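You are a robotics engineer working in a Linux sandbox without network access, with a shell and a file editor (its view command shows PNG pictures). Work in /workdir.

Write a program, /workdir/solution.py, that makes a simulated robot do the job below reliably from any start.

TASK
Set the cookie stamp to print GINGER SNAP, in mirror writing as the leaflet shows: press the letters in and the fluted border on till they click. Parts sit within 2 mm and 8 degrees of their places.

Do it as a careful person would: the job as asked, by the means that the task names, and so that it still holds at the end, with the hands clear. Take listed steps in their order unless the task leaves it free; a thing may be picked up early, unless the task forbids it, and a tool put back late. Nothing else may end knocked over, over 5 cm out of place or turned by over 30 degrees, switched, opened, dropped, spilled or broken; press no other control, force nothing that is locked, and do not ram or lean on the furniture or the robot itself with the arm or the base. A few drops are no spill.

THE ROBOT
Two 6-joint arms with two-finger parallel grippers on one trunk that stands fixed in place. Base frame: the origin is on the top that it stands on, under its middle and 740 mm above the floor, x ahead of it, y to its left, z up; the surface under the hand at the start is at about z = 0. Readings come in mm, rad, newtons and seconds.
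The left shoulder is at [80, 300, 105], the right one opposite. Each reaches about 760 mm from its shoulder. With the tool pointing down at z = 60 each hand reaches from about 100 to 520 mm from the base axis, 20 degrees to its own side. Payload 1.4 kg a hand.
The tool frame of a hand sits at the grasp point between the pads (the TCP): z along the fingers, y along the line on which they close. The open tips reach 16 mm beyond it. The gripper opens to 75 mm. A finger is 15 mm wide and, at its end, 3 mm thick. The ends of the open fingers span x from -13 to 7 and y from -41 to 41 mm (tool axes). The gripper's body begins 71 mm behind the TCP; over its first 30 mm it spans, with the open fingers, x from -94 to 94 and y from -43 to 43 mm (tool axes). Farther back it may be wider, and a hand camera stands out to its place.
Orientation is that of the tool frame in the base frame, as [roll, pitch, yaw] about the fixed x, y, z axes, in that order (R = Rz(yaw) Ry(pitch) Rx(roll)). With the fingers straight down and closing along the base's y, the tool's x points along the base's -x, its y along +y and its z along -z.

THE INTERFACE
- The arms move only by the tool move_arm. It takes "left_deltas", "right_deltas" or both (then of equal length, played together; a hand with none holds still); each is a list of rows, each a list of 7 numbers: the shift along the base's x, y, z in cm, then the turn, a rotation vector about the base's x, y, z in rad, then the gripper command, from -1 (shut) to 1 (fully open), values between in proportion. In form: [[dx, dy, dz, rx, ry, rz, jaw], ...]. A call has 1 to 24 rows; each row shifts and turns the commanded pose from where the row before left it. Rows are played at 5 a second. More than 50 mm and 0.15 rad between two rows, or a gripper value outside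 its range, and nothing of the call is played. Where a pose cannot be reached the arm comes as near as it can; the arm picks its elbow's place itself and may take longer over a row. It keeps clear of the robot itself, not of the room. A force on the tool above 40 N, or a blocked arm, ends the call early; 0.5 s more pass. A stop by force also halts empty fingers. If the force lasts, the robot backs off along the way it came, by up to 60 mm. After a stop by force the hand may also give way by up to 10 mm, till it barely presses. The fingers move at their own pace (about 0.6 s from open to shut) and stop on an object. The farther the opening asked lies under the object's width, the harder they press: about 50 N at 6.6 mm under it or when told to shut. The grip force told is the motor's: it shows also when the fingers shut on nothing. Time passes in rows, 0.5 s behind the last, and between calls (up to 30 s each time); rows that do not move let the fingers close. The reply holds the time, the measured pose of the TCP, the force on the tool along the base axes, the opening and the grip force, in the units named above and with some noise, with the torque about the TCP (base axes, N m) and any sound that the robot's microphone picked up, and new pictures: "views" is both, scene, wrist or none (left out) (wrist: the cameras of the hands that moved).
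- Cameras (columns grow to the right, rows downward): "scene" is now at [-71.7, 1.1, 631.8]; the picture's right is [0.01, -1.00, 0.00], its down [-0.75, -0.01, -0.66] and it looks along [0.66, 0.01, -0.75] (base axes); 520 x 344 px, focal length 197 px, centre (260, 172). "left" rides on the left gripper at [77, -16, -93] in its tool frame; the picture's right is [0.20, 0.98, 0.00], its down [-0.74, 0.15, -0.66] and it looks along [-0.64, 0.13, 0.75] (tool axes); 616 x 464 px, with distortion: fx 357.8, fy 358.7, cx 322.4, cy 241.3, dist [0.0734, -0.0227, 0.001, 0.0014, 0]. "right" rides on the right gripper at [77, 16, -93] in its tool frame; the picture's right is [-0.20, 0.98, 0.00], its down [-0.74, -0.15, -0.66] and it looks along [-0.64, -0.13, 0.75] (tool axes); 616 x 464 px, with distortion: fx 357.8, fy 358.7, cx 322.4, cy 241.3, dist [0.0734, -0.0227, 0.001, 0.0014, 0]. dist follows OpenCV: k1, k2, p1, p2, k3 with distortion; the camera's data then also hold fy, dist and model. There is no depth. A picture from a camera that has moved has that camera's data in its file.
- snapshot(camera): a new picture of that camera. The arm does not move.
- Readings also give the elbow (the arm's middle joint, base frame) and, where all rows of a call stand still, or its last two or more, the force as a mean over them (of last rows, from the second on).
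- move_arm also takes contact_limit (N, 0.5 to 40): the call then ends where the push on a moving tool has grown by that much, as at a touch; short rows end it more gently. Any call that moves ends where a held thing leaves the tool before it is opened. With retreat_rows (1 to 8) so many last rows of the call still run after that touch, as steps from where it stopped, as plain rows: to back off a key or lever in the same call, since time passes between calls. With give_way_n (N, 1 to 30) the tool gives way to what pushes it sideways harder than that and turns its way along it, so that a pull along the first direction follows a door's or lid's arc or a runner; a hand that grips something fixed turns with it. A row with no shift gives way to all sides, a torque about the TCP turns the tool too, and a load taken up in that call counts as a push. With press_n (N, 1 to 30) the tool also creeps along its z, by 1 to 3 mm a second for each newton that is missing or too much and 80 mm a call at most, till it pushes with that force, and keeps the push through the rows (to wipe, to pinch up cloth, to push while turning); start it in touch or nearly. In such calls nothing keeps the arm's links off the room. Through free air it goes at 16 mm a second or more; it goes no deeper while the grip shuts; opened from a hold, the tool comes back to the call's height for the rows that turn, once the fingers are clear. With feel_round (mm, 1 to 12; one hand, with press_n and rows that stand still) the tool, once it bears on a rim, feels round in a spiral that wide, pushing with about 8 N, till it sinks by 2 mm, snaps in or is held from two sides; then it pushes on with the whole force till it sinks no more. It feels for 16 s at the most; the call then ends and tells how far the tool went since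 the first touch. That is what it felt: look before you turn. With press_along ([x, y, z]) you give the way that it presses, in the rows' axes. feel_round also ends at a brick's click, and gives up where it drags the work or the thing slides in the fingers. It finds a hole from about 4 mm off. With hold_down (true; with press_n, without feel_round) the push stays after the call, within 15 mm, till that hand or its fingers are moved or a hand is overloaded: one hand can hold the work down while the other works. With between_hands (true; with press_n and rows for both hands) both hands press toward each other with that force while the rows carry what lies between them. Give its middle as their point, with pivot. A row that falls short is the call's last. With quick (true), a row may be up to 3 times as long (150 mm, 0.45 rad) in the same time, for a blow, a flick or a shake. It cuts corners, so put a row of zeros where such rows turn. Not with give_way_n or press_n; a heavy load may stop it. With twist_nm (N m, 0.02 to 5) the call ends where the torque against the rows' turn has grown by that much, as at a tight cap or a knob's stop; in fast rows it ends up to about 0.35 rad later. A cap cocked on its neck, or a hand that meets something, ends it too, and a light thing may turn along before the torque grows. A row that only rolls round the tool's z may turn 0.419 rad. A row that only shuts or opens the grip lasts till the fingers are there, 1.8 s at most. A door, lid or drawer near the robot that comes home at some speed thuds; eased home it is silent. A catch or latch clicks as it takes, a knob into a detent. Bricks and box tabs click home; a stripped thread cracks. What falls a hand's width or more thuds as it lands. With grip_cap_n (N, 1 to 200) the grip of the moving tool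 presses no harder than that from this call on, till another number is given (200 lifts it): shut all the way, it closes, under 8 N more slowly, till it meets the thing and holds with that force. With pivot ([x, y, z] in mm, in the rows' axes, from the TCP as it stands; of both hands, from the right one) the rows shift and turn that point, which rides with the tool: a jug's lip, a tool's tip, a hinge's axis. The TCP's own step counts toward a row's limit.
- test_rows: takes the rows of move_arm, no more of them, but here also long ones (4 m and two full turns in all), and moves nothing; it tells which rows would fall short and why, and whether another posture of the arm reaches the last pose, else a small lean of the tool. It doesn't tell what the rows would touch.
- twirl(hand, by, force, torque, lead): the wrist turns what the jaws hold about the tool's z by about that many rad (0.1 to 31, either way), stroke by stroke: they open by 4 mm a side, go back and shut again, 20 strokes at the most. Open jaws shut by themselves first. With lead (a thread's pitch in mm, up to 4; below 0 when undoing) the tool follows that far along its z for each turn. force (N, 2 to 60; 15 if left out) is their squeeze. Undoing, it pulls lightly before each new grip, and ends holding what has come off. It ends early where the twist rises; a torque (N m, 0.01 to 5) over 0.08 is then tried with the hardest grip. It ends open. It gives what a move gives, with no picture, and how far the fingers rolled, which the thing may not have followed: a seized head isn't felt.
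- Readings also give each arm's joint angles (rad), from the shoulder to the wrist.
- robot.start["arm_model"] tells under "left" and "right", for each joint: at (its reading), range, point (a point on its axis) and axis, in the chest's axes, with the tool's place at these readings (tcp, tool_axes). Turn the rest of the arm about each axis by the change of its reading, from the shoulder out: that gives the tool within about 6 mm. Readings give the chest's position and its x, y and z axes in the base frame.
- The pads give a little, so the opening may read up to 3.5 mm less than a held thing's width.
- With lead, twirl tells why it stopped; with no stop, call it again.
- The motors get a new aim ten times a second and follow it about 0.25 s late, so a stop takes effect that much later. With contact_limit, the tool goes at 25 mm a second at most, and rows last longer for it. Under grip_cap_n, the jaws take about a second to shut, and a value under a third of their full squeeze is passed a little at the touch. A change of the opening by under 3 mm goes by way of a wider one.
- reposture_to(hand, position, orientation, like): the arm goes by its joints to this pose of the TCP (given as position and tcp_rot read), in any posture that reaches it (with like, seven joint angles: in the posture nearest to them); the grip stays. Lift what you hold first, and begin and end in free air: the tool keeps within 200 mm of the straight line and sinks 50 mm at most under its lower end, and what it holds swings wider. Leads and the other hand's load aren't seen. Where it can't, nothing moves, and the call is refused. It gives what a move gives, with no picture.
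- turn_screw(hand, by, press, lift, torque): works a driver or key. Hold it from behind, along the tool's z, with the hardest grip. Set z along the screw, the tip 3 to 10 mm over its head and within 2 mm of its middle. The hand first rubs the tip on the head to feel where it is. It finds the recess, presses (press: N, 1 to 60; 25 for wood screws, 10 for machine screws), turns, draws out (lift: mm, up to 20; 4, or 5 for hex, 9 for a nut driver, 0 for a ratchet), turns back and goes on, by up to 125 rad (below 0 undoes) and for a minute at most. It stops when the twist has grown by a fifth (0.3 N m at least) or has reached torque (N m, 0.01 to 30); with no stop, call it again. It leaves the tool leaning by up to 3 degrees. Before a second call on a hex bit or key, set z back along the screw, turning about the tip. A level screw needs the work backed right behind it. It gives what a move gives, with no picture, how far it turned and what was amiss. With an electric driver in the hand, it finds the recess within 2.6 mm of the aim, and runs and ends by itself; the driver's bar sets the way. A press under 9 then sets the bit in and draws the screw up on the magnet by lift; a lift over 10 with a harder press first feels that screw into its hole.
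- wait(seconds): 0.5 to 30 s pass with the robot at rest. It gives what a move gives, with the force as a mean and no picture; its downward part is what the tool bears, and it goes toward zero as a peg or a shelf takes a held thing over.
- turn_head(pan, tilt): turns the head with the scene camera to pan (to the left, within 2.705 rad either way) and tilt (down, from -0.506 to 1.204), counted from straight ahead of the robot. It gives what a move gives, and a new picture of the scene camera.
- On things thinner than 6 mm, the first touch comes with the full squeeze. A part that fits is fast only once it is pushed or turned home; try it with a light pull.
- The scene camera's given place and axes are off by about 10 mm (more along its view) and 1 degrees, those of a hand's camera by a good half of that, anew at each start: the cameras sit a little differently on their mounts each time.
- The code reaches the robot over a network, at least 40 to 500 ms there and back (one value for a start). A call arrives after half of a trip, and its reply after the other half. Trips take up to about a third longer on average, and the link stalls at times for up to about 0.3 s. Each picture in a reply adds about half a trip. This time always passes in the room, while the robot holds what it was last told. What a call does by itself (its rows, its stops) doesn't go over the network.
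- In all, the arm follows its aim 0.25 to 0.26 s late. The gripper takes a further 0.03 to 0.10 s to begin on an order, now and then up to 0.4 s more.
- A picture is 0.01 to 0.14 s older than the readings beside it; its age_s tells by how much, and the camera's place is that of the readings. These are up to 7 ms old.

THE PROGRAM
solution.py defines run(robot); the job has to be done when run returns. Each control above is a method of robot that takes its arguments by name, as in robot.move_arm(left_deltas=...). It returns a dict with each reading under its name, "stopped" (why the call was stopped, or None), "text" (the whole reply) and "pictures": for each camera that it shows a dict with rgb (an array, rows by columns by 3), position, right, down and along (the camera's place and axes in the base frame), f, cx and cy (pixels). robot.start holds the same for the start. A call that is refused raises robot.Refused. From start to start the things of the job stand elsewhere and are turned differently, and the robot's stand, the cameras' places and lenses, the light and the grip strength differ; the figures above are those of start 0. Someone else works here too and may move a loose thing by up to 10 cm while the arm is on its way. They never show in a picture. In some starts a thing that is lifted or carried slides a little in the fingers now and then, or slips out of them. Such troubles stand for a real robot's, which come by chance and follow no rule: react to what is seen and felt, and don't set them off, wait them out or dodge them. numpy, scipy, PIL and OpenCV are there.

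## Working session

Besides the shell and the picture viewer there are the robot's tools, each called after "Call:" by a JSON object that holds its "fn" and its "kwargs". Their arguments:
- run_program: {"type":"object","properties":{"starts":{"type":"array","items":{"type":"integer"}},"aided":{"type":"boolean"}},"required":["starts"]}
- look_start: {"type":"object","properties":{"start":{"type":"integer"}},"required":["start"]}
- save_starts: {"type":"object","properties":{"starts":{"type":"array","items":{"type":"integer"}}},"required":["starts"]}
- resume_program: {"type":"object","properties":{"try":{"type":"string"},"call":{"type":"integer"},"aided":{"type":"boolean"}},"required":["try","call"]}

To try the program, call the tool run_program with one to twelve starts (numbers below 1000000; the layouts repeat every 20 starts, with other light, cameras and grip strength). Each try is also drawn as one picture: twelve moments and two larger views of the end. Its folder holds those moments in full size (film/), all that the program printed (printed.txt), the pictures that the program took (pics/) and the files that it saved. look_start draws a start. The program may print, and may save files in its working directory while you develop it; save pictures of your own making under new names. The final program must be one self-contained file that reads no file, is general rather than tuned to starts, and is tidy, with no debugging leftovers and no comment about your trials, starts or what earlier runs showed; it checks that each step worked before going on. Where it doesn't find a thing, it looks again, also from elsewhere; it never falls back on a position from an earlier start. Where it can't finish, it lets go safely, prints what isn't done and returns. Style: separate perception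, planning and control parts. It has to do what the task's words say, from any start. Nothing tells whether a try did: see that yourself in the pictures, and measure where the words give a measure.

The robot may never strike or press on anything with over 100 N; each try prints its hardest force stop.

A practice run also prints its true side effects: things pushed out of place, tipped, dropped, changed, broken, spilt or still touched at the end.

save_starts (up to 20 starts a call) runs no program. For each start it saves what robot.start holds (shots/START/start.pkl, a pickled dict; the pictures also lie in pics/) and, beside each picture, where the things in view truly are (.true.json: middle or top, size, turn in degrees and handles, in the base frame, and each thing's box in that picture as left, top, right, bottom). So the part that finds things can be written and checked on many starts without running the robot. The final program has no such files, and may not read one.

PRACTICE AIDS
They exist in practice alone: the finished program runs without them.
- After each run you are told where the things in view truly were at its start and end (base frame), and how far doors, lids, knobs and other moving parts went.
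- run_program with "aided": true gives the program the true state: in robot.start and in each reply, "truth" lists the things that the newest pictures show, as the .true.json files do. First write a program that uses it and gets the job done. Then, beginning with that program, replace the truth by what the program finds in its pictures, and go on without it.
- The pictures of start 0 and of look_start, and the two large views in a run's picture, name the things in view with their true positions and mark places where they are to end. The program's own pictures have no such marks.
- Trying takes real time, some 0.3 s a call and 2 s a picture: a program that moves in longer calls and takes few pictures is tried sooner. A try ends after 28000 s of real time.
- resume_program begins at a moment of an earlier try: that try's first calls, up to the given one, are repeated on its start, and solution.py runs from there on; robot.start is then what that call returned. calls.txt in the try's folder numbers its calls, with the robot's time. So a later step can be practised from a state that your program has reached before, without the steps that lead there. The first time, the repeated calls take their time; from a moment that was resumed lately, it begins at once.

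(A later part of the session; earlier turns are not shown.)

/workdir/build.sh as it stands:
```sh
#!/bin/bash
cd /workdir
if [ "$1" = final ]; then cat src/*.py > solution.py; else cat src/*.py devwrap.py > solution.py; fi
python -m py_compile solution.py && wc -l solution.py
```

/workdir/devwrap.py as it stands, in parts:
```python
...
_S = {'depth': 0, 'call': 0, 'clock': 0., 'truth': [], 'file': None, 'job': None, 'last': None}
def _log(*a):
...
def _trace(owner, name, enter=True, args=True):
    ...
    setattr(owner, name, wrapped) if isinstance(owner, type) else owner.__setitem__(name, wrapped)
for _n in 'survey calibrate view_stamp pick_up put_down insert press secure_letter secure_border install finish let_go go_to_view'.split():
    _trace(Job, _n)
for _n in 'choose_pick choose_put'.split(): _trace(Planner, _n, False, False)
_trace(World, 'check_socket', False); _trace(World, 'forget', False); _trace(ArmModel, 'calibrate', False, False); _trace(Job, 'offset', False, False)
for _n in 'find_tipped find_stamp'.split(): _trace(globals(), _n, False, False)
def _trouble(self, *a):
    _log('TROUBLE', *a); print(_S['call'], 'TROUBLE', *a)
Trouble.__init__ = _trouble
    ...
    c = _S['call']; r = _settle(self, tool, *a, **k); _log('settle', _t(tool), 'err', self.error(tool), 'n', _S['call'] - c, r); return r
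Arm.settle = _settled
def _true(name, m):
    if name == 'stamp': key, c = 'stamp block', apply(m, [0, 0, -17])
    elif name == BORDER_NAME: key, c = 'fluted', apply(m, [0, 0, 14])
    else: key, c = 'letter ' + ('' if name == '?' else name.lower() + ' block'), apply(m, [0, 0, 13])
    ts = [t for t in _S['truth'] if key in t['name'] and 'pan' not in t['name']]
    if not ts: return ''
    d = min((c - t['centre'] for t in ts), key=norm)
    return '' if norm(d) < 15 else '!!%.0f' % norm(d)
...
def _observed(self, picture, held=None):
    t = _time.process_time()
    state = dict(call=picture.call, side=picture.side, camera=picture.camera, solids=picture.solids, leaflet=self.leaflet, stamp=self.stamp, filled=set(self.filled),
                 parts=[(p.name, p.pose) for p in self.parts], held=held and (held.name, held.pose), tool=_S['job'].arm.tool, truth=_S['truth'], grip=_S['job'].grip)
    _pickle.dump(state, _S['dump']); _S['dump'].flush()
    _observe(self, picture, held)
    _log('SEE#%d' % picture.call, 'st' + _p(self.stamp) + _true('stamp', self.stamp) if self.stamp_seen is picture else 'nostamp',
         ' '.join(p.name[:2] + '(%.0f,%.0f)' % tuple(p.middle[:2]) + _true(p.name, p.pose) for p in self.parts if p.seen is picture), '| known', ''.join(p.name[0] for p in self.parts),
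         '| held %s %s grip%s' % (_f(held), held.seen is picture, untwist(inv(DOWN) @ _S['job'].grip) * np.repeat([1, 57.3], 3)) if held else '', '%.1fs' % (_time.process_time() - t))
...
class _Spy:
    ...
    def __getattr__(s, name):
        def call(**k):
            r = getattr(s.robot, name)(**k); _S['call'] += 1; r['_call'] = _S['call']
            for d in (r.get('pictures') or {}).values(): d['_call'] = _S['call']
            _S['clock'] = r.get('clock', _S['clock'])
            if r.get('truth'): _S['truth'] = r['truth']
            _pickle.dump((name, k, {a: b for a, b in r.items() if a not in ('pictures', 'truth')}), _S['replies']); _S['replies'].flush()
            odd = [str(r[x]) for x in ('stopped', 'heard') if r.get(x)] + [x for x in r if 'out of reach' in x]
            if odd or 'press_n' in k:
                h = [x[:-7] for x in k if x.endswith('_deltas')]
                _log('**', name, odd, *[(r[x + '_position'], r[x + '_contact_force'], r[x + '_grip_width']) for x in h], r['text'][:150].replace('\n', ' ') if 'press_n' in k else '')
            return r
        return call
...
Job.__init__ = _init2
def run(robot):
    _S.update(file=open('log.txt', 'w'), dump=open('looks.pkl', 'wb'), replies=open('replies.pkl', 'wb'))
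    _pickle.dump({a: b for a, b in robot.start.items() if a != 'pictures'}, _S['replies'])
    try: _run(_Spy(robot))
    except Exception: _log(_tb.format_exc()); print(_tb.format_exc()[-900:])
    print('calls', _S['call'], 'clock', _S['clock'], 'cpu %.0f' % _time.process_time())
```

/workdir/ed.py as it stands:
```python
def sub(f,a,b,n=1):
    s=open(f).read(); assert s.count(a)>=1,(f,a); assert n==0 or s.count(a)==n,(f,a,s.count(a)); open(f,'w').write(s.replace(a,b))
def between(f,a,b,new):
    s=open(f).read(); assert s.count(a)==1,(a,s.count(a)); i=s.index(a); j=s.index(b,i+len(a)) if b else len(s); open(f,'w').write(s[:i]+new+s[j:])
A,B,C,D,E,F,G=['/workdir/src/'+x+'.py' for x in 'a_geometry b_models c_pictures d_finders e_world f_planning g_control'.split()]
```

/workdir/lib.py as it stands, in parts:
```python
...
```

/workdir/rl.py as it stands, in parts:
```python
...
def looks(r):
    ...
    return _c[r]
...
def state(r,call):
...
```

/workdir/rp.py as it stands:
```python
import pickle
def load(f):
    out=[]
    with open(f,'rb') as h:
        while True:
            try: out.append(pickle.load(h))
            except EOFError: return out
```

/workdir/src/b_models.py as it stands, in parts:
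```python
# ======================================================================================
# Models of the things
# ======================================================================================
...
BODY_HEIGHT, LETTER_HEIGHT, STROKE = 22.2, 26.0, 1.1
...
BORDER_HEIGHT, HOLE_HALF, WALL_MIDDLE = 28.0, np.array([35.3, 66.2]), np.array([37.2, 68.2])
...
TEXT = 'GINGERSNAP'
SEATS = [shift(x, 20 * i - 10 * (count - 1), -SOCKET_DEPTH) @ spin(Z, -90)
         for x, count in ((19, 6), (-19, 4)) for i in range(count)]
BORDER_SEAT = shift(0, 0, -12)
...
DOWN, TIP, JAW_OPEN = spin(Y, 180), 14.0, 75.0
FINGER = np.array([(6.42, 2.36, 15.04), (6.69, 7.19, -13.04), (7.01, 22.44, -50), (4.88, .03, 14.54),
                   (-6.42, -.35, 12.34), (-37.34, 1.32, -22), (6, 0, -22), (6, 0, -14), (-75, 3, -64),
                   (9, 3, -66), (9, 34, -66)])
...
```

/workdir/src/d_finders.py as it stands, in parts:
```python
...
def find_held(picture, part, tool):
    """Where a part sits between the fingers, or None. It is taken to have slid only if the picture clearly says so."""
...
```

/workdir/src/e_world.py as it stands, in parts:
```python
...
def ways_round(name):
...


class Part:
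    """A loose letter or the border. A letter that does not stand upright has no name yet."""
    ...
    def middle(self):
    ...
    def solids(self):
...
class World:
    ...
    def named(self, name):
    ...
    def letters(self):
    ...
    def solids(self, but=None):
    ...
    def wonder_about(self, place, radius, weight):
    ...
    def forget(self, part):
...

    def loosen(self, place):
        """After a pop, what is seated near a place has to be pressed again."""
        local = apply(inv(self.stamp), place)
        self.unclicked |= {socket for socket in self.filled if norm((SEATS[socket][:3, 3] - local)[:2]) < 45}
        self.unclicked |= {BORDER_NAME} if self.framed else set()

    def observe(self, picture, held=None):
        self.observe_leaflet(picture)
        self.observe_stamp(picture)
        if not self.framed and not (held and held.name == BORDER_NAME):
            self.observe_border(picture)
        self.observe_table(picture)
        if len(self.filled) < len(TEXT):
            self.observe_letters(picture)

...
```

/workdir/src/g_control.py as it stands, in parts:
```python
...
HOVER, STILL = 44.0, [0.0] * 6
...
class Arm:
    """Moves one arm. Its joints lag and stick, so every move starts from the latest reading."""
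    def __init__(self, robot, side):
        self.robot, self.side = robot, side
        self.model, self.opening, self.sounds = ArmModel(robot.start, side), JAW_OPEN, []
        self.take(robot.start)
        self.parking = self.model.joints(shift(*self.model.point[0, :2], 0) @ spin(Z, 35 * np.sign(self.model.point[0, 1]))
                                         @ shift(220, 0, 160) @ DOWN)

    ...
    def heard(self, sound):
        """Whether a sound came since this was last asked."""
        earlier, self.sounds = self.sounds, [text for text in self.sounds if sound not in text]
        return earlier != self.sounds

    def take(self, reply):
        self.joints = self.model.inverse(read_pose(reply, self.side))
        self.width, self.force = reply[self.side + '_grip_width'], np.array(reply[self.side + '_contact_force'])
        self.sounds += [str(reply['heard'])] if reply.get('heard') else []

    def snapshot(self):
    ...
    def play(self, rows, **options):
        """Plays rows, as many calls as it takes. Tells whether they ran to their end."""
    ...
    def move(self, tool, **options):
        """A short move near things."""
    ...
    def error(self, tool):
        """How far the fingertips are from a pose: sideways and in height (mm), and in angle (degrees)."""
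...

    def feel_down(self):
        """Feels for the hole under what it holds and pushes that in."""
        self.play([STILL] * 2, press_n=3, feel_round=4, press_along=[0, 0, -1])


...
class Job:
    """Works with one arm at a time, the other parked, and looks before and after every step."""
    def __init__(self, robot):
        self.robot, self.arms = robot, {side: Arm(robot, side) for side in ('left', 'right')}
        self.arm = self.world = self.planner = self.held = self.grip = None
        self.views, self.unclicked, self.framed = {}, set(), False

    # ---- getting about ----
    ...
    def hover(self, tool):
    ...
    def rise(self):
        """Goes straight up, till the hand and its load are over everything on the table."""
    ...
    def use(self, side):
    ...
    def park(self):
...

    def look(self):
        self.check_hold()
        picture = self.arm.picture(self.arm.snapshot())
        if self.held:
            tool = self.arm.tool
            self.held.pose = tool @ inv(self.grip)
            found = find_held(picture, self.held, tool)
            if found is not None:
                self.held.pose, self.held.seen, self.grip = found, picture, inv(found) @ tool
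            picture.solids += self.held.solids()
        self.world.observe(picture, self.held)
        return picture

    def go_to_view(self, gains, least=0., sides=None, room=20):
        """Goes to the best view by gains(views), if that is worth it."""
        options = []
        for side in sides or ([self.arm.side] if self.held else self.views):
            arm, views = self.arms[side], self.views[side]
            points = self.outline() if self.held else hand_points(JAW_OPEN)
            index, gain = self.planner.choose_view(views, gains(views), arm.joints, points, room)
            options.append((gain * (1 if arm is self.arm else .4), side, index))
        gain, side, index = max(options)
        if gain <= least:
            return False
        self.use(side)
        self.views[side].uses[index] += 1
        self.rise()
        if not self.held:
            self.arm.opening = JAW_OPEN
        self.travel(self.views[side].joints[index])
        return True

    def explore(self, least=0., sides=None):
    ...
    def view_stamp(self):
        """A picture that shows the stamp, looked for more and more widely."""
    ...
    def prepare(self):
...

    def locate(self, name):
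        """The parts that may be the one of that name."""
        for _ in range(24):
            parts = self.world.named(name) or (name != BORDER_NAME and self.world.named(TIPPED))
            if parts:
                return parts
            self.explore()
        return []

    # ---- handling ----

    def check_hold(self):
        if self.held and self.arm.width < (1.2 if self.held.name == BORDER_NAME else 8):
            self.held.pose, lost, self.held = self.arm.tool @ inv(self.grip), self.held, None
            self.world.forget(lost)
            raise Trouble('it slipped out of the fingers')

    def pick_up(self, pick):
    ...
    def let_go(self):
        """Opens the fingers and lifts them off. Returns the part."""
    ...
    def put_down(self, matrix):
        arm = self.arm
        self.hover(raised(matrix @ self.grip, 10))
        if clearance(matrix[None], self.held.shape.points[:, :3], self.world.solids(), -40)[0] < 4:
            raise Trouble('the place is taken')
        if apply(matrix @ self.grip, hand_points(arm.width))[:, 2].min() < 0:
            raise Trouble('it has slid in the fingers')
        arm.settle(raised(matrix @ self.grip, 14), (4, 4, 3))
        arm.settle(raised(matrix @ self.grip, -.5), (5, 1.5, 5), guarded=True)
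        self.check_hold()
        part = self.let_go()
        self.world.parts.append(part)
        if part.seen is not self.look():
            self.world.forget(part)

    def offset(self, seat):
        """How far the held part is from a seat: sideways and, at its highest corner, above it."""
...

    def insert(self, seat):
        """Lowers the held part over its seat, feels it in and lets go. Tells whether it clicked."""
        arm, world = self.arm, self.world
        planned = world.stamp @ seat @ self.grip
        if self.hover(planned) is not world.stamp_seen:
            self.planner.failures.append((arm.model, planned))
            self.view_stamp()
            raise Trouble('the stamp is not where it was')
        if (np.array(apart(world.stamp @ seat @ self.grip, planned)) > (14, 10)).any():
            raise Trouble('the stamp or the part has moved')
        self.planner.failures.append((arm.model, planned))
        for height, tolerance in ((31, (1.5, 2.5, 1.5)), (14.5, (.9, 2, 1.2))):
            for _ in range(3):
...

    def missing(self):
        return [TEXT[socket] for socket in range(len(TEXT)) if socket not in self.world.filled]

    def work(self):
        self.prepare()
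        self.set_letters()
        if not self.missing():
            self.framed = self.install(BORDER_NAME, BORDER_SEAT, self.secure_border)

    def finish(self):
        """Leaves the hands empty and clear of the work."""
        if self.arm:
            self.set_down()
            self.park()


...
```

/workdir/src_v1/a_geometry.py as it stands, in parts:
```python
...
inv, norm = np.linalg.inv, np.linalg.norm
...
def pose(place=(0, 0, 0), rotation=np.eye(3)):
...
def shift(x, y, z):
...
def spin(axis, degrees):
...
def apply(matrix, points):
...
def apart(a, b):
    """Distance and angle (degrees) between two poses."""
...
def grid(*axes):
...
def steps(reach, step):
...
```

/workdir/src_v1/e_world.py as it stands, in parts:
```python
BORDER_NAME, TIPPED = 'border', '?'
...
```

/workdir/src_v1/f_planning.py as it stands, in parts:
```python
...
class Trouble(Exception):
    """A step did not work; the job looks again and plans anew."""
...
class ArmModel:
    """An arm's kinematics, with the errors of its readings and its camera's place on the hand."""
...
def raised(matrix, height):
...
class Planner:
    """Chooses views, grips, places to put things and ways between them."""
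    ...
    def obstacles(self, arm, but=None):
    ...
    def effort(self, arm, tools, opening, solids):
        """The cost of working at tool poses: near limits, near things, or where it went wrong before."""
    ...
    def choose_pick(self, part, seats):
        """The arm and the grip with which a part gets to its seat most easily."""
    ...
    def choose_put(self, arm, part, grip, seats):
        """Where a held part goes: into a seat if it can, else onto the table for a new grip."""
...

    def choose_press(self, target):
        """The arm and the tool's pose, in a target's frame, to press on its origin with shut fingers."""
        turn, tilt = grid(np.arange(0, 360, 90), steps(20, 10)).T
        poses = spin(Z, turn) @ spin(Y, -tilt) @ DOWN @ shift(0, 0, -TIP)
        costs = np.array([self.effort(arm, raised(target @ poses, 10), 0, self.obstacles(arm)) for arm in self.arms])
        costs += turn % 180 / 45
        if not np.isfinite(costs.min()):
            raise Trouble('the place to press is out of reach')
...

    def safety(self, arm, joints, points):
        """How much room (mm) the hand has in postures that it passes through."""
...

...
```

```bash
cd /workdir && cat > /tmp/e1.py <<'EOF'
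import sys; sys.path.insert(0,'/workdir')
from ed import *
# world
between(E,"    def loosen(self, place):","    def observe(self, picture",'''    def missing(self):
        return [name for socket, name in enumerate(TEXT) if socket not in self.filled]

    def doubtful(self):
        """The letters that have not been read for sure, or of which there seem to be too many."""
        return [part for part in self.letters() if part.name != TIPPED and (
            part.evidence < .3 or len(self.named(part.name)) > self.missing().count(part.name))]

    def loosen(self, place):
        """After a pop, what is seated near a place has to be pressed again."""
        local = apply(inv(self.stamp), place)
        near = {socket for socket in self.filled if norm((SEATS[socket][:3, 3] - local)[:2]) < 45}
        self.unclicked |= (near or self.filled) | ({BORDER_NAME} if self.framed else set())

''')
# planner
between(F,"    def choose_press(self, target):","    def safety(self",'''    def choose_press(self, target, opening):
        """The arm, and the tool's pose in a target's frame, to press on it with the fingers closing along its y."""
        turn, tilt = grid([0, 180] if opening else [0, 90, 180, 270], steps(30, 10)).T
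        poses = spin(Z, turn) @ spin(Y, -tilt) @ DOWN
        tips = apply(poses, FINGER[[0, 4]] * [1, 0, 1])
        lowest = np.exp(-tips[..., 2:]) / np.exp(-tips[..., 2:]).sum(1, keepdims=True)
        poses = pose(-(tips * lowest).sum(1)) @ poses
        costs = np.array([self.effort(arm, raised(target @ poses, 10), opening, self.obstacles(arm))
                          for arm in self.arms]) + turn % 180 / 90
        if not np.isfinite(costs.min()):
            raise Trouble('the place to press is out of reach')
        arm, index = np.unravel_index(costs.argmin(), costs.shape)
        return self.arms[arm], poses[index]

''')
# control
between(G,"    def feel_down(self):","# ======================================================================================\n# The job",'''    def lower(self, tool, heights):
        """Comes down over a pose in steps, so that friction keeps its direction. Tells whether the way was free."""
        before = self.force
        for height in heights:
            goal = raised(tool, height)
            aside = (apply(goal, TIP * Z) - apply(self.tool, TIP * Z)) * [1, 1, 0]
            if not self.move(pose(-.25 * aside) @ goal) or norm(self.force - before) > 20:
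                return False
        return self.error(goal)[1] < 5

    def push(self, force, **options):
        """Presses straight down. Tells whether something clicked."""
        self.heard('snap')
        self.play([STILL] * 3, press_n=force, press_along=[0, 0, -1], **options)
        return self.heard('snap')


''')
sub(G,"        self.arm = self.world = self.planner = self.held = self.grip = None\n        self.views, self.unclicked, self.framed = {}, set(), False\n",
"        self.arm = self.world = self.planner = self.held = self.grip = self.picture = None\n        self.views = {}\n")
between(G,"    def look(self):","    def go_to_view",'''    def look(self):
        self.check_hold()
        tool = self.arm.tool
        if self.arm.heard('pop'):
            self.world.loosen(apply(tool, TIP * Z))
        picture = self.picture = self.arm.picture(self.arm.snapshot())
        if self.held:
            tool = self.arm.tool
            self.held.pose = tool @ inv(self.grip)
            found = find_held(picture, self.held, tool)
            if found is not None:
                self.held.pose, self.held.seen, self.grip = found, picture, inv(found) @ tool
            picture.solids += self.held.solids()
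        self.world.observe(picture, self.held)
        return picture

''')
between(G,"    def locate(self, name):","    # ---- handling",'''    def locate(self, name):
        """The parts that may be the one of that name."""
        world = self.world
        for attempt in range(24):
            parts = world.named(name) or (world.named(TIPPED) if name != BORDER_NAME else [])
            if parts and (attempt > 1 or not set(parts) & set(world.doubtful())):
                return parts
            for part in world.doubtful():
                world.wonder_about(part.middle, 20, 20 if part in parts else 5)
            self.explore()
        return []

''')
sub(G,'''        self.world.parts.append(part)
        if part.seen is not self.look():
            self.world.forget(part)
''','''        self.world.parts.append(part)
        if self.look() is not part.seen:
            self.world.forget(part)
''')
between(G,"    def insert(self, seat):","def run(robot):",'''    def line_up(self, grip, upper, lower):
        """Brings the tool down close over its pose on the stamp, which grip() gives in the stamp's frame."""
        arm, world = self.arm, self.world
        planned = world.stamp @ grip()
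        self.planner.failures.append((arm.model, planned))
        if self.hover(raised(planned, upper[0] - 32)) is not world.stamp_seen:
            self.view_stamp()
            raise Trouble('the stamp is not where it was')
        if (np.array(apart(world.stamp @ grip(), planned)) > (14, 10)).any():
            self.planner.failures.pop()
            raise Trouble('the stamp or the part has moved')
        for tolerance in (1.3, 1.8, 2.5):
            for heights in (upper, lower):
                if not arm.lower(world.stamp @ grip(), heights):
                    raise Trouble('something is in the way')
                self.look()
            if (arm.error(raised(world.stamp @ grip(), lower[-1])) < (tolerance, 4, 4)).all():
                return
            arm.move(raised(arm.tool, upper[0] + 8 - lower[-1]))
        raise Trouble('the hand does not come to rest over the stamp')

    def insert(self, seat, key):
        """Lowers the held part over its seat, feels it in and lets go."""
        arm, world = self.arm, self.world
        self.line_up(lambda: seat @ self.grip, (33, 28), (23, 19, 15))
        clicked = arm.push(3, feel_round=4)
        for force in (10, None):
            if not clicked:
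                self.look()
                aside, above = self.offset(seat)
                if aside > 2.5 or above > (8.5 if force else 7):
                    raise Trouble('it does not go in')
                clicked = force and arm.push(force)
        self.planner.failures.pop()
        if key == BORDER_NAME:
            world.framed = True
        else:
            world.filled.add(key)
        world.unclicked = world.unclicked - {key} if clicked else world.unclicked | {key}
        self.let_go()
        self.look()

    def press(self, target, opening, force):
        """Presses with the fingertips on a pose, given in the stamp's frame. Tells whether it clicked."""
        for _ in range(4):
            try:
                model, grip = self.planner.choose_press(self.world.stamp @ target, opening)
                self.use(model.side)
                self.rise()
                self.arm.opening = opening
                self.line_up(lambda: target @ grip, (22, 17), (13, 9, 6))
                self.planner.failures.pop()
                clicked = self.arm.push(force)
                self.rise()
                self.look()
                return clicked
            except Trouble:
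                self.rise()
        raise Trouble('the place to press cannot be got at')

    # ---- the steps ----

    def install(self, name, seat, key):
        """Brings a part of that name to its seat, by way of the table if need be. Tells whether it got there."""
        seats = seat @ ways_round(name)
        self.planner.failures.clear()
        for _ in range(16):
            try:
                if not self.held:
                    parts = self.locate(name)
                    if key in self.world.filled:
                        return True
                    picks = [self.planner.choose_pick(part, seats if part.name == name else ()) for part in parts]
                    if not picks or min(pick.cost for pick in picks) >= Planner.HOPELESS:
                        return False
                    self.pick_up(min(picks, key=lambda pick: pick.cost))
                fitting = seats if self.held.name == name else ()
                put = self.planner.choose_put(self.arm.model, self.held, self.grip, fitting)
                if put.seat is not None:
                    self.insert(put.seat, key)
                    return True
                self.put_down(put.pose) if put.pose is not None else self.explore()
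            except Trouble:
                self.rise()
        self.set_down()
        return False

    def set_down(self):
        """Gets rid of what the hand holds, on the table."""
        for _ in range(4):
            try:
                if self.held:
                    put = self.planner.choose_put(self.arm.model, self.held, self.grip, ())
                    self.put_down(put.pose) if put.pose is not None else self.explore()
            except Trouble:
                self.rise()

    def height(self, measure, good, views):
        """How high a part stands over its seat. A bad finding counts only if a second view bears it out."""
        heights = [measure(self.picture)]
        while True:
            found = [height for height in heights if height is not None]
            if min(found, default=np.inf) < good or len(found) == 2 or len(heights) >= (4 if found else views):
                return min(found, default=0)
            heights.append(measure(self.view_stamp()))

    def secure_letter(self, socket, views):
        """Presses a letter that has not clicked or stands proud, or notes that it is not in its socket."""
        world = self.world
        for force in (10, 18, 26, None):
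            height = self.height(partial(world.check_socket, socket=socket), 1.5, 4 if socket in world.unclicked else views)
            if height < 1.5 and socket not in world.unclicked:
                return
            if height == np.inf or not force:
                break
            if self.press(SEATS[socket] @ shift(0, 0, LETTER_HEIGHT), 0, force) or force > 10:
                world.unclicked.discard(socket)
        world.filled.discard(socket)
        world.unclicked.discard(socket)
        world.wonder_about(world.stamp[:3, 3], 70, 3)

    def secure_border(self):
        """Presses on both long walls of the border at once till it clicks, and checks that it is down."""
        world = self.world
        for force in (12, 20, 28):
            if BORDER_NAME in world.unclicked and self.press(
                    BORDER_SEAT @ shift(0, 0, BORDER_HEIGHT) @ spin(Z, 90), 2 * WALL_MIDDLE[0] - 2.4, force):
                world.unclicked.discard(BORDER_NAME)
        if self.height(world.check_border, 6, 3) >= 6:
            world.framed = False
            world.unclicked.discard(BORDER_NAME)
            world.parts.append(Part(BORDER_NAME, world.stamp @ BORDER_SEAT))

    def set_letters(self):
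        for socket, seat in enumerate(SEATS):
            if socket not in self.world.filled and self.install(TEXT[socket], seat, socket):
                self.secure_letter(socket, views=1)
        self.view_stamp()
        for socket in sorted(self.world.filled):
            self.secure_letter(socket, views=4)

    def set_border(self):
        if self.world.framed or self.install(BORDER_NAME, BORDER_SEAT, BORDER_NAME):
            self.secure_border()

    def undone(self):
        """What is left to do, in words."""
        if not self.world:
            return ['the letters and the border are not set']
        world = self.world
        return ([f'the letter {name} is not in its socket' for name in world.missing()]
                + ['the border is not on'] * (not world.framed)
                + [f'the {key if key == BORDER_NAME else "letter " + TEXT[key]} has not clicked' for key in world.unclicked])

    def work(self):
        self.prepare()
        for _ in range(4):
            try:
                if self.world.missing() or self.world.unclicked - {BORDER_NAME}:
                    self.set_letters()
                if not self.world.missing() and self.undone():
                    self.set_border()
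            except Trouble:
                self.rise()

    def finish(self):
        """Leaves the hands empty and clear of the work."""
        if self.arm:
            self.set_down()
            self.park()


''')
between(G,"def run(robot):",None,'''def run(robot):
    job = Job(robot)
    for step in (job.work, job.finish):
        try:
            step()
        except (Trouble, robot.Refused) as trouble:
            print('Stopped:', trouble)
    print('Not done: ' + '; '.join(job.undone()) + '.' if job.undone() else 'The stamp is set to GINGER SNAP.')
''')
D_='/workdir/devwrap.py'
sub(D_,"insert press secure_letter","insert press line_up secure_letter")
sub(D_,"_trace(World, 'check_socket', False);","_trace(World, 'check_socket', False); _trace(World, 'check_border', False); _trace(World, 'loosen', False); _trace(Arm, 'push', False);")
sub(D_,"for _n in 'find_tipped find_stamp'.split()","for _n in 'find_tipped'.split()")
sub(D_,"Arm.settle = _settled\n","""Arm.settle = _settled
_lower = Arm.lower
def _lowered(self, tool, heights):
    r = _lower(self, tool, heights); _log('lower', heights, 'err', self.error(raised(tool, heights[-1])), r); return r
Arm.lower = _lowered
class _Cap(BaseException): pass
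_CAP = 1100
""")
sub(D_,"            r = getattr(s.robot, name)(**k);","            if _S['call'] > _CAP: raise _Cap()\n            r = getattr(s.robot, name)(**k);")
sub(D_,"    except Exception: _log","    except (Exception, _Cap): _log")
sub(D_,"r['text'][:150].replace('\\n', ' ') if 'press_n' in k else '')","k.get('press_n', ''))")
sub(D_,"odd = [str(r[x]) for x in","odd = [str(r[x]).split('): ')[-1][:60] for x in")
sub(D_,"    _log('TROUBLE', *a); print(_S['call'], 'TROUBLE', *a)","    _log('TROUBLE', *a); _S['troubles'] = _S.get('troubles', 0) + 1")
sub(D_,"print('calls', _S['call'],","print('troubles', _S.get('troubles', 0), 'calls', _S['call'],")
sub(D_,"p.name[:2] + '(%.0f,%.0f)' % tuple(p.middle[:2])","p.name[:2] + '(%.0f,%.0f|%.1f)' % (*p.middle[:2], p.evidence)")
sub(D_,"parts=[(p.name, p.pose) for p in self.parts],","parts=[(p.name, p.pose) for p in self.parts], framed=self.framed,")
EOF
python /tmp/e1.py && ./build.sh && grep -n "evidence" src/*.py
```

```text
1977 solution.py
src/e_world.py:19:        self.name, self.pose, self.seen, self.evidence = name, matrix, None, 0
src/e_world.py:45:        self.evidence = min(self.evidence + (weight if agrees else -weight), 1.5)
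src/e_world.py:46:        if agrees or self.evidence < 0:
src/e_world.py:47:            self.name, self.evidence = reading.name, abs(self.evidence)
src/e_world.py:98:            part.evidence < .3 or len(self.named(part.name)) > self.missing().count(part.name))]
```

```bash
cd /workdir && cat > /tmp/e2.py <<'EOF'
import sys; sys.path.insert(0,'/workdir')
from ed import *
sub(G,"ArmModel(robot.start, side), JAW_OPEN, []","ArmModel(robot.start, side), JAW_OPEN, set()")
sub(G,'''        earlier, self.sounds = self.sounds, [text for text in self.sounds if sound not in text]
        return earlier != self.sounds
''','''        earlier, self.sounds = self.sounds, self.sounds - {sound}
        return sound in earlier
''')
sub(G,"        self.sounds += [str(reply['heard'])] if reply.get('heard') else []\n","        self.sounds |= {sound for sound in ('snap', 'pop') if sound in str(reply.get('heard'))}\n")
sub(G,"self.hover(raised(planned, upper[0] - 32))","self.hover(planned)")
sub(G,"(22, 17), (13, 9, 6)","(31, 22), (15, 10, 6)")
sub(G,'''        tool = self.arm.tool
        if self.arm.heard('pop'):
            self.world.loosen(apply(tool, TIP * Z))
''','''        if self.arm.heard('pop'):
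            self.world.loosen(apply(self.arm.tool, TIP * Z))
''')
EOF
python /tmp/e2.py && ./build.sh && cat > rep.py <<'EOF'
from rl import *
r=sys.argv[1]; a,b=int(sys.argv[2]),int(sys.argv[3]); W=None
for c in [c for c in looks(r) if a<=c<=b]:
    p,W0,held,s=state(r,c)
    if W is None: W=W0
    if set(s['filled'])-W.filled: W.filled|=set(s['filled'])
    if held: W.parts=[q for q in W.parts if norm((q.middle-held.middle)[:2])>20]
    t=time.time(); W.observe(p,held)
    print(c,'st' if W.stamp_seen is p else '--',' '.join('%s(%.0f,%.0f|%.1f)'%(q.name[:2],*q.middle[:2],q.evidence) for q in W.parts if q.seen is p),'|',''.join(q.name[0] for q in W.parts),sorted(W.filled),W.unclicked,'%.1f'%(time.time()-t))
EOF
python rep.py 014 0 200 | cut -c1-200
```

```text
1976 solution.py
15 st bo(388,-180|0.0) | b [] set() 1.3
17 st P(528,345|0.3) A(497,42|0.5) N(470,230|0.9) | bPAN [] set() 0.7
19 st A(503,38|1.2) G(355,231|0.1) G(499,-10|0.9) | bPANGG [] set() 0.6
21 st A(500,36|1.4) N(471,228|1.0) G(354,230|0.4) G(498,-12|1.1) E(295,186|1.0) | bPANGGE [] set() 0.7
23 st G(354,231|1.4) G(501,-13|1.1) E(294,186|1.5) S(453,370|0.0) | bPANGGES [] set() 0.7
25 st bo(387,-180|0.0) A(500,43|1.5) G(496,-6|1.4) E(293,188|1.5) | bPANGGES [] set() 0.8
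27 st bo(388,-187|0.0) G(498,-7|1.5) | bPANGGES [] set() 2.0
29 -- P(522,347|1.0) G(352,236|1.5) S(447,372|1.0) | bPANGGES [] set() 0.5
31 --  | bPANGGES [] set() 0.3
33 -- P(526,347|1.0) | bPANGGES [] set() 0.3
35 -- N(469,231|1.5) | bPANGGES [] set() 0.5
37 st  | bPANGGES [] set() 0.5
39 -- N(470,229|1.5) S(450,369|1.5) | bPANGGES [] set() 0.4
41 --  | bPANGGES [] set() 0.3
49 st A(506,49|1.5) G(504,1|1.5) | bPANGGES [] set() 0.5
51 st A(503,50|1.5) G(351,239|1.5) E(290,195|1.5) | bPANGGES [] set() 1.0
53 st G(350,236|1.5) R(314,-140|1.0) | bPANGGESR [] set() 0.9
55 st bo(392,-173|0.0) A(501,47|1.5) R(315,-141|1.5) | bPANGGESR [] set() 0.7
57 st bo(389,-170|0.0) | bPANGGESR [] set() 0.8
59 st N(466,238|1.5) G(351,240|1.5) E(291,193|1.5) | bPANGGESR [] set() 0.6
61 st bo(391,-171|0.0) A(503,47|1.5) G(352,238|1.5) E(293,192|1.5) R(315,-141|1.5) | bPANGGESR [] set() 0.8
63 -- bo(388,-172|0.0) N(204,-186|0.9) I(308,-291|1.0) | bPANGGESRNI [] set() 0.6
66 st N(469,230|1.5) G(354,235|1.5) E(293,188|1.5) | bPANGGESRNI [] set() 0.7
69 st N(470,230|1.5) G(354,234|1.5) E(293,187|1.5) | bPANGGESRNI [] set() 0.6
72 -- bo(385,-180|0.0) N(469,231|1.5) E(293,188|1.5) | bPANGESRNI [] set() 0.7
74 st bo(386,-175|0.0) A(503,41|1.5) G(497,-6|1.5) R(309,-153|1.5) N(201,-190|1.0) | bPANGESRNI [] set() 0.8
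77 st bo(386,-176|0.0) A(503,40|1.5) G(498,-7|1.5) N(201,-189|1.1) | bPANGESRNI [] set() 0.7
84 st A(502,39|1.5) G(497,-9|1.5) N(200,-190|1.2) | bPANGESRNI [] set() 0.8
89 st bo(387,-178|0.0) A(503,40|1.5) G(499,-10|1.5) N(201,-190|1.2) | bPANGESRNI [] set() 0.8
93 st bo(387,-187|0.0) A(502,40|1.5) G(497,-7|1.5) N(200,-190|1.3) | bPANGESRNI [0] set() 0.7
96 st bo(389,-169|0.0) R(311,-140|1.5) I(308,-290|1.5) | bPANGESRNI [0] set() 0.6
102 -- bo(388,-171|0.0) R(311,-141|1.4) I(307,-291|1.5) | bPANGESRNI [0] set() 0.5
104 -- bo(394,-168|0.0) | bPANGESRNI [0] set() 0.4
107 st bo(393,-168|0.0) R(312,-141|1.4) I(309,-291|1.5) | bPANGESRNI [0] set() 0.5
109 -- bo(389,-172|0.0) R(312,-141|1.5) N(205,-187|1.5) I(310,-291|1.5) | bPANGESRNI [0] set() 0.7
111 -- bo(389,-169|0.0) R(312,-140|1.5) I(309,-291|1.5) | bPANGESRNI [0] set() 0.5
115 -- bo(389,-170|0.0) R(311,-141|1.5) I(308,-292|1.5) | bPANGESRNI [0] set() 0.6
118 -- bo(385,-171|0.0) R(309,-141|1.5) I(307,-292|1.5) | bPANGESRNI [0] set() 0.5
120 -- bo(388,-171|0.0) R(312,-140|1.5) I(309,-292|1.5) | bPANGESRNI [0] set() 0.4
125 -- R(310,-143|1.5) I(308,-292|1.5) | bPANGESRNI [0] set() 0.5
128 -- bo(387,-172|0.0) R(310,-143|1.5) I(309,-292|1.5) | bPANGESRNI [0] set() 0.6
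131 -- bo(387,-171|0.0) R(311,-140|1.5) | bPANGESRN [0] set() 0.4
133 -- E(291,192|1.5) R(311,-139|1.5) | bPANGESRN [0] set() 0.5
138 -- I(190,1|1.0) | bPANGESRNI [0] set() 0.5
140 st bo(400,-166|0.0) R(314,-138|1.5) I(189,3|1.5) | bPANGESRNI [0] set() 1.3
143 st I(189,-3|1.5) | bPANGESRNI [0] set() 0.6
148 -- I(189,-3|1.5) | bPANGESRNI [0] set() 0.4
151 --  | bPANGESRN [0] set() 0.5
153 st bo(386,-177|0.0) A(502,39|1.5) G(496,-7|1.5) | bPANGESRN [0] set() 0.7
158 st A(502,40|1.5) G(497,-7|1.5) | bPANGESRN [0] set() 0.6
161 st A(503,40|1.5) G(497,-7|1.5) | bPANGESRN [0] set() 0.7
165 st bo(388,-187|0.0) A(503,40|1.5) G(497,-7|1.5) | bPANGESRN [0, 1] set() 0.6
167 -- N(470,230|1.5) S(450,371|1.5) | bPANGESRN [0, 1] set() 0.4
171 -- N(469,230|1.5) S(450,368|1.5) | bPANGESRN [0, 1] set() 0.4
174 -- N(469,229|1.5) S(450,369|1.5) | bPANGESRN [0, 1] set() 0.4
177 -- P(528,347|1.0) S(450,370|1.5) | bPAGESRN [0, 1] set() 0.4
179 st A(503,37|1.5) G(496,-8|1.5) | bPAGESRN [0, 1] set() 0.7
182 st bo(387,-188|0.0) A(503,37|1.5) G(497,-8|1.5) | bPAGESRN [0, 1] set() 0.7
189 st bo(387,-189|0.0) A(503,39|1.5) G(497,-8|1.5) | bPAGESRN [0, 1] set() 0.7
193 st bo(388,-191|0.0) A(503,39|1.5) G(497,-7|1.5) | bPAGESRN [0, 1, 2] set() 0.7
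195 -- A(503,38|1.5) G(498,-10|1.5) | bPAGESRN [0, 1, 2] set() 0.5
```

Call:
{"fn": "run_program", "kwargs": {"starts": [1,3,8,12,15,16], "aided": true}}

```text
start 1: the program ran to its end; ended at 781 s after 610 calls; force stops 0; side effects: none; picture: runs/015_start1/film.png
truly, at the start (base frame, mm): cookie stamp block middle [345.0, 40.0, 17.0], turned -90.0 degrees; letter g block middle [299.0, 172.0, 13.0], turned 89.0 degrees; letter i block middle [466.0, -9.0, 13.0], turned -100.0 degrees; letter n block middle [390.0, 395.0, 17.0], turned -140.0 degrees; letter g block middle [170.0, -74.0, 13.0], turned -111.0 degrees; letter e block middle [230.0, 179.0, 13.0], turned -12.0 degrees; letter r block middle [343.0, -364.0, 17.0], turned -50.0 degrees; letter s block middle [352.0, 288.0, 17.0], turned -68.0 degrees; letter n block middle [431.0, -62.0, 13.0], turned -39.0 degrees; letter a block middle [394.0, 206.0, 13.0], turned -86.0 degrees; letter p block middle [394.0, 434.0, 17.0], turned -173.0 degrees; fluted border middle [398.0, -264.0, 18.0], turned -87.0 degrees; border pan middle [333.0, -267.0, 6.0], turned -91.0 degrees; letter pan middle [300.0, 376.0, 6.0], turned -94.0 degrees; cookie stamp leaflet middle [603.0, 54.0, 133.0], turned -90.0 degrees
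truly, at the end (base frame, mm): cookie stamp block middle [419.0, 97.0, 17.0], turned -89.0 degrees; letter g block middle [438.0, 107.0, 37.0], turned -89.0 degrees; letter i block middle [438.0, 67.0, 37.0], turned -89.0 degrees; letter n block middle [438.0, 87.0, 37.0], turned 92.0 degrees; letter g block middle [439.0, 47.0, 37.0], turned -89.0 degrees; letter e block middle [437.0, 127.0, 37.0], turned -89.0 degrees; letter r block middle [437.0, 147.0, 37.0], turned -89.0 degrees; letter s block middle [400.0, 66.0, 37.0], turned -89.0 degrees; letter n block middle [400.0, 86.0, 38.0], turned 91.0 degrees; letter a block middle [400.0, 106.0, 38.0], turned -90.0 degrees; letter p block middle [399.0, 126.0, 38.0], turned -89.0 degrees; fluted border middle [419.0, 97.0, 36.0], turned -89.0 degrees; letter pan middle [300.0, 376.0, 6.0], turned -94.0 degrees; border pan middle [333.0, -267.0, 6.0], turned -91.0 degrees
The stamp is set to GINGER SNAP.
troubles 4 calls 610 clock 780.7 cpu 107

start 3: the program ran to its end; ended at 1398 s after 910 calls; force stops 0; side effects: none; picture: runs/015_start3/film.png
truly, at the start (base frame, mm): cookie stamp block middle [425.0, 51.0, 17.0], turned -91.0 degrees; letter g block middle [499.0, 214.0, 8.0], turned -86.0 degrees; letter i block middle [322.0, -226.0, 17.0], turned -83.0 degrees; letter n block middle [423.0, 438.0, 17.0], turned 42.0 degrees; letter g block middle [264.0, -232.0, 17.0], turned 142.0 degrees; letter e block middle [408.0, 385.0, 17.0], turned 71.0 degrees; letter r block middle [543.0, -142.0, 13.0], turned 11.0 degrees; letter s block middle [216.0, 185.0, 13.0], turned 12.0 degrees; letter n block middle [422.0, -335.0, 17.0], turned 90.0 degrees; letter a block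 middle [477.0, 454.0, 17.0], turned 37.0 degrees; letter p block middle [391.0, 203.0, 13.0], turned -73.0 degrees; fluted border middle [401.0, -241.0, 18.0], turned -82.0 degrees; letter pan middle [360.0, 362.0, 6.0], turned -89.0 degrees; border pan middle [337.0, -251.0, 6.0], turned -86.0 degrees; cookie stamp leaflet middle [654.0, 165.0, 133.0], turned -94.0 degrees
truly, at the end (base frame, mm): cookie stamp block middle [425.0, 50.0, 17.0], turned -91.0 degrees; letter g block middle [444.0, 60.0, 37.0], turned -91.0 degrees; letter i block middle [443.0, 20.0, 37.0], turned -92.0 degrees; letter n block middle [443.0, 40.0, 37.0], turned -90.0 degrees; letter g block middle [443.0, 0.0, 37.0], turned -91.0 degrees; letter e block middle [444.0, 80.0, 37.0], turned -91.0 degrees; letter r block middle [444.0, 100.0, 37.0], turned -91.0 degrees; letter s block middle [405.0, 21.0, 37.0], turned -90.0 degrees; letter n block middle [405.0, 41.0, 37.0], turned -91.0 degrees; letter a block middle [406.0, 61.0, 37.0], turned -90.0 degrees; letter p block middle [406.0, 81.0, 37.0], turned -91.0 degrees; fluted border middle [425.0, 50.0, 36.0], turned -91.0 degrees; letter pan middle [360.0, 362.0, 6.0], turned -89.0 degrees; border pan middle [337.0, -251.0, 6.0], turned -86.0 degrees
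The stamp is set to GINGER SNAP.
troubles 25 calls 910 clock 1398.0 cpu 301

start 8: the program ran to its end; ended at 1326 s after 865 calls; force stops 0; side effects: none; picture: runs/015_start8/film.png
truly, at the start (base frame, mm): cookie stamp block middle [371.0, -1.0, 17.0], turned -87.0 degrees; letter g block middle [375.0, 292.0, 17.0], turned -15.0 degrees; letter i block middle [417.0, -113.0, 13.0], turned -114.0 degrees; letter n block middle [395.0, 155.0, 13.0], turned -124.0 degrees; letter g block middle [163.0, -311.0, 17.0], turned -97.0 degrees; letter e block middle [485.0, 162.0, 13.0], turned -145.0 degrees; letter s block middle [389.0, 359.0, 17.0], turned -54.0 degrees; letter n block middle [466.0, -42.0, 13.0], turned -99.0 degrees; letter a block middle [408.0, 401.0, 17.0], turned 27.0 degrees; letter p block middle [284.0, 110.0, 13.0], turned 139.0 degrees; fluted border middle [319.0, -290.0, 18.0], turned 99.0 degrees; letter pan middle [315.0, 305.0, 6.0], turned -90.0 degrees; border pan middle [298.0, -327.0, 6.0], turned -96.0 degrees; cookie stamp leaflet middle [619.0, 18.0, 133.0], turned -91.0 degrees
truly, at the end (base frame, mm): cookie stamp block middle [371.0, -1.0, 17.0], turned -87.0 degrees; letter g block middle [392.0, -50.0, 37.0], turned -88.0 degrees; letter i block middle [391.0, -30.0, 37.0], turned -88.0 degrees; letter n block middle [390.0, -10.0, 37.0], turned -87.0 degrees; letter g block middle [390.0, 10.0, 37.0], turned -88.0 degrees; letter e block middle [389.0, 30.0, 37.0], turned -88.0 degrees; letter r block middle [388.0, 50.0, 37.0], turned -87.0 degrees; letter s block middle [353.0, -32.0, 37.0], turned -88.0 degrees; letter n block middle [353.0, -12.0, 37.0], turned -88.0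 degrees; letter a block middle [352.0, 8.0, 37.0], turned -87.0 degrees; letter p block middle [351.0, 28.0, 37.0], turned -88.0 degrees; fluted border middle [371.0, -1.0, 36.0], turned 92.0 degrees; border pan middle [298.0, -327.0, 6.0], turned -96.0 degrees; letter pan middle [315.0, 305.0, 6.0], turned -90.0 degrees
The stamp is set to GINGER SNAP.
troubles 23 calls 865 clock 1326.3 cpu 316

start 12: the program ran to its end; ended at 62 s after 32 calls; force stops 3, the hardest at 55 N; side effects: none; picture: runs/015_start12/film.png
truly, at the start (base frame, mm): cookie stamp block middle [376.0, -94.0, 17.0], turned -90.0 degrees; letter g block middle [376.0, 256.0, 17.0], turned -46.0 degrees; letter i block middle [170.0, -253.0, 13.0], turned 155.0 degrees; letter n block middle [484.0, 17.0, 13.0], turned 31.0 degrees; letter e block middle [495.0, 80.0, 13.0], turned -153.0 degrees; letter r block middle [488.0, -234.0, 13.0], turned -117.0 degrees; letter s block middle [280.0, 3.0, 13.0], turned 18.0 degrees; letter n block middle [426.0, -222.0, 13.0], turned -116.0 degrees; letter a block middle [375.0, 208.0, 17.0], turned -113.0 degrees; letter p block middle [463.0, -27.0, 13.0], turned 22.0 degrees; fluted border middle [393.0, -453.0, 18.0], turned -92.0 degrees; letter pan middle [315.0, 185.0, 6.0], turned -90.0 degrees; border pan middle [328.0, -451.0, 6.0], turned -96.0 degrees; cookie stamp leaflet middle [621.0, -114.0, 133.0], turned -90.0 degrees
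truly, at the end (base frame, mm): cookie stamp block middle [376.0, -94.0, 17.0], turned -90.0 degrees; letter g block middle [376.0, 256.0, 17.0], turned -46.0 degrees; letter i block middle [170.0, -253.0, 13.0], turned 155.0 degrees; letter n block middle [484.0, 17.0, 13.0], turned 31.0 degrees; letter g block middle [272.0, -499.0, 17.0], turned 5.0 degrees; letter e block middle [495.0, 80.0, 13.0], turned -153.0 degrees; letter r block middle [488.0, -234.0, 13.0], turned -117.0 degrees; letter s block middle [280.0, 3.0, 13.0], turned 18.0 degrees; letter n block middle [426.0, -222.0, 13.0], turned -116.0 degrees; letter a block middle [375.0, 208.0, 17.0], turned -113.0 degrees; letter p block middle [463.0, -27.0, 13.0], turned 22.0 degrees; fluted border middle [393.0, -453.0, 18.0], turned -92.0 degrees; border pan middle [328.0, -451.0, 6.0], turned -96.0 degrees; letter pan middle [315.0, 185.0, 6.0], turned -90.0 degrees
Stopped: the arm does not get there
Not done: the letter G is not in its socket; the letter I is not in its socket; the letter N is not in its socket; the letter G is not in its socket; the letter E is not in its socket; the letter R is not in its socket; the letter S is not in its socket; the letter N is not in its socket; the letter A is not in its socket; the letter P is not in its socket; the border is not on.
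troubles 1 calls 32 clock 62.4 cpu 11

start 15: the program ran to its end; ended at 1215 s after 930 calls; force stops 0; side effects: none; picture: runs/015_start15/film.png
truly, at the start (base frame, mm): cookie stamp block middle [395.0, 40.0, 17.0], turned -90.0 degrees; letter g block middle [482.0, 156.0, 13.0], turned -45.0 degrees; letter i block middle [555.0, -129.0, 14.0], turned 116.0 degrees; letter n block middle [395.0, 243.0, 17.0], turned -106.0 degrees; letter g block middle [322.0, -252.0, 17.0], turned 157.0 degrees; letter e block middle [379.0, 171.0, 13.0], turned 124.0 degrees; letter r block middle [470.0, -153.0, 17.0], turned -174.0 degrees; letter s block middle [444.0, 446.0, 17.0], turned 78.0 degrees; letter n block middle [391.0, -357.0, 17.0], turned 124.0 degrees; letter a block middle [453.0, 318.0, 17.0], turned 63.0 degrees; letter p block middle [475.0, 265.0, 17.0], turned 154.0 degrees; fluted border middle [442.0, -254.0, 18.0], turned -85.0 degrees; border pan middle [377.0, -260.0, 6.0], turned -89.0 degrees; letter pan middle [357.0, 342.0, 6.0], turned -90.0 degrees; cookie stamp leaflet middle [664.0, 28.0, 133.0], turned -90.0 degrees
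truly, at the end (base frame, mm): cookie stamp block middle [395.0, 40.0, 17.0], turned -90.0 degrees; letter g block middle [414.0, 50.0, 37.0], turned -90.0 degrees; letter i block middle [414.0, 10.0, 37.0], turned 90.0 degrees; letter n block middle [414.0, 30.0, 37.0], turned 90.0 degrees; letter g block middle [414.0, -10.0, 37.0], turned -90.0 degrees; letter e block middle [414.0, 70.0, 37.0], turned -89.0 degrees; letter r block middle [414.0, 90.0, 37.0], turned -90.0 degrees; letter s block middle [376.0, 10.0, 37.0], turned -90.0 degrees; letter n block middle [376.0, 30.0, 37.0], turned -90.0 degrees; letter a block middle [376.0, 50.0, 37.0], turned -90.0 degrees; letter p block middle [376.0, 70.0, 37.0], turned -90.0 degrees; fluted border middle [395.0, 40.0, 36.0], turned -90.0 degrees; letter pan middle [357.0, 342.0, 6.0], turned -90.0 degrees; border pan middle [377.0, -260.0, 6.0], turned -89.0 degrees
The stamp is set to GINGER SNAP.
troubles 19 calls 930 clock 1215.2 cpu 188

start 16: the program ran to its end; ended at 67 s after 33 calls; force stops 0; side effects: none; picture: runs/015_start16/film.png
truly, at the start (base frame, mm): cookie stamp block middle [395.0, -160.0, 17.0], turned -90.0 degrees; letter g block middle [534.0, 172.0, 8.0], turned -176.0 degrees; letter n block middle [400.0, 239.0, 17.0], turned -69.0 degrees; letter g block middle [235.0, -513.0, 17.0], turned -53.0 degrees; letter e block middle [390.0, 56.0, 17.0], turned 160.0 degrees; letter r block middle [220.0, -244.0, 13.0], turned 100.0 degrees; letter s block middle [392.0, 134.0, 17.0], turned 6.0 degrees; letter n block middle [161.0, -534.0, 13.0], turned -143.0 degrees; letter a block middle [467.0, 246.0, 17.0], turned -41.0 degrees; letter p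 block middle [244.0, -119.0, 13.0], turned 103.0 degrees; fluted border middle [432.0, -472.0, 18.0], turned -90.0 degrees; letter pan middle [355.0, 135.0, 6.0], turned -85.0 degrees; border pan middle [367.0, -473.0, 6.0], turned -94.0 degrees; cookie stamp leaflet middle [656.0, -239.0, 133.0], turned -94.0 degrees
truly, at the end (base frame, mm): cookie stamp block middle [395.0, -160.0, 17.0], turned -90.0 degrees; letter g block middle [534.0, 172.0, 8.0], turned -176.0 degrees; letter i block middle [348.0, -572.0, 17.0], turned 121.0 degrees; letter n block middle [400.0, 239.0, 17.0], turned -69.0 degrees; letter g block middle [235.0, -513.0, 17.0], turned -53.0 degrees; letter e block middle [390.0, 56.0, 17.0], turned 160.0 degrees; letter r block middle [220.0, -244.0, 13.0], turned 100.0 degrees; letter s block middle [392.0, 134.0, 17.0], turned 6.0 degrees; letter n block middle [161.0, -534.0, 13.0], turned -143.0 degrees; letter a block middle [467.0, 246.0, 17.0], turned -41.0 degrees; letter p block middle [244.0, -119.0, 13.0], turned 103.0 degrees; fluted border middle [432.0, -472.0, 18.0], turned -90.0 degrees; border pan middle [367.0, -473.0, 6.0], turned -94.0 degrees; letter pan middle [355.0, 135.0, 6.0], turned -85.0 degrees
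Stopped: the arm does not get there
Not done: the letter G is not in its socket; the letter I is not in its socket; the letter N is not in its socket; the letter G is not in its socket; the letter E is not in its socket; the letter R is not in its socket; the letter S is not in its socket; the letter N is not in its socket; the letter A is not in its socket; the letter P is not in its socket; the border is not on.
troubles 1 calls 33 clock 66.6 cpu 8
```

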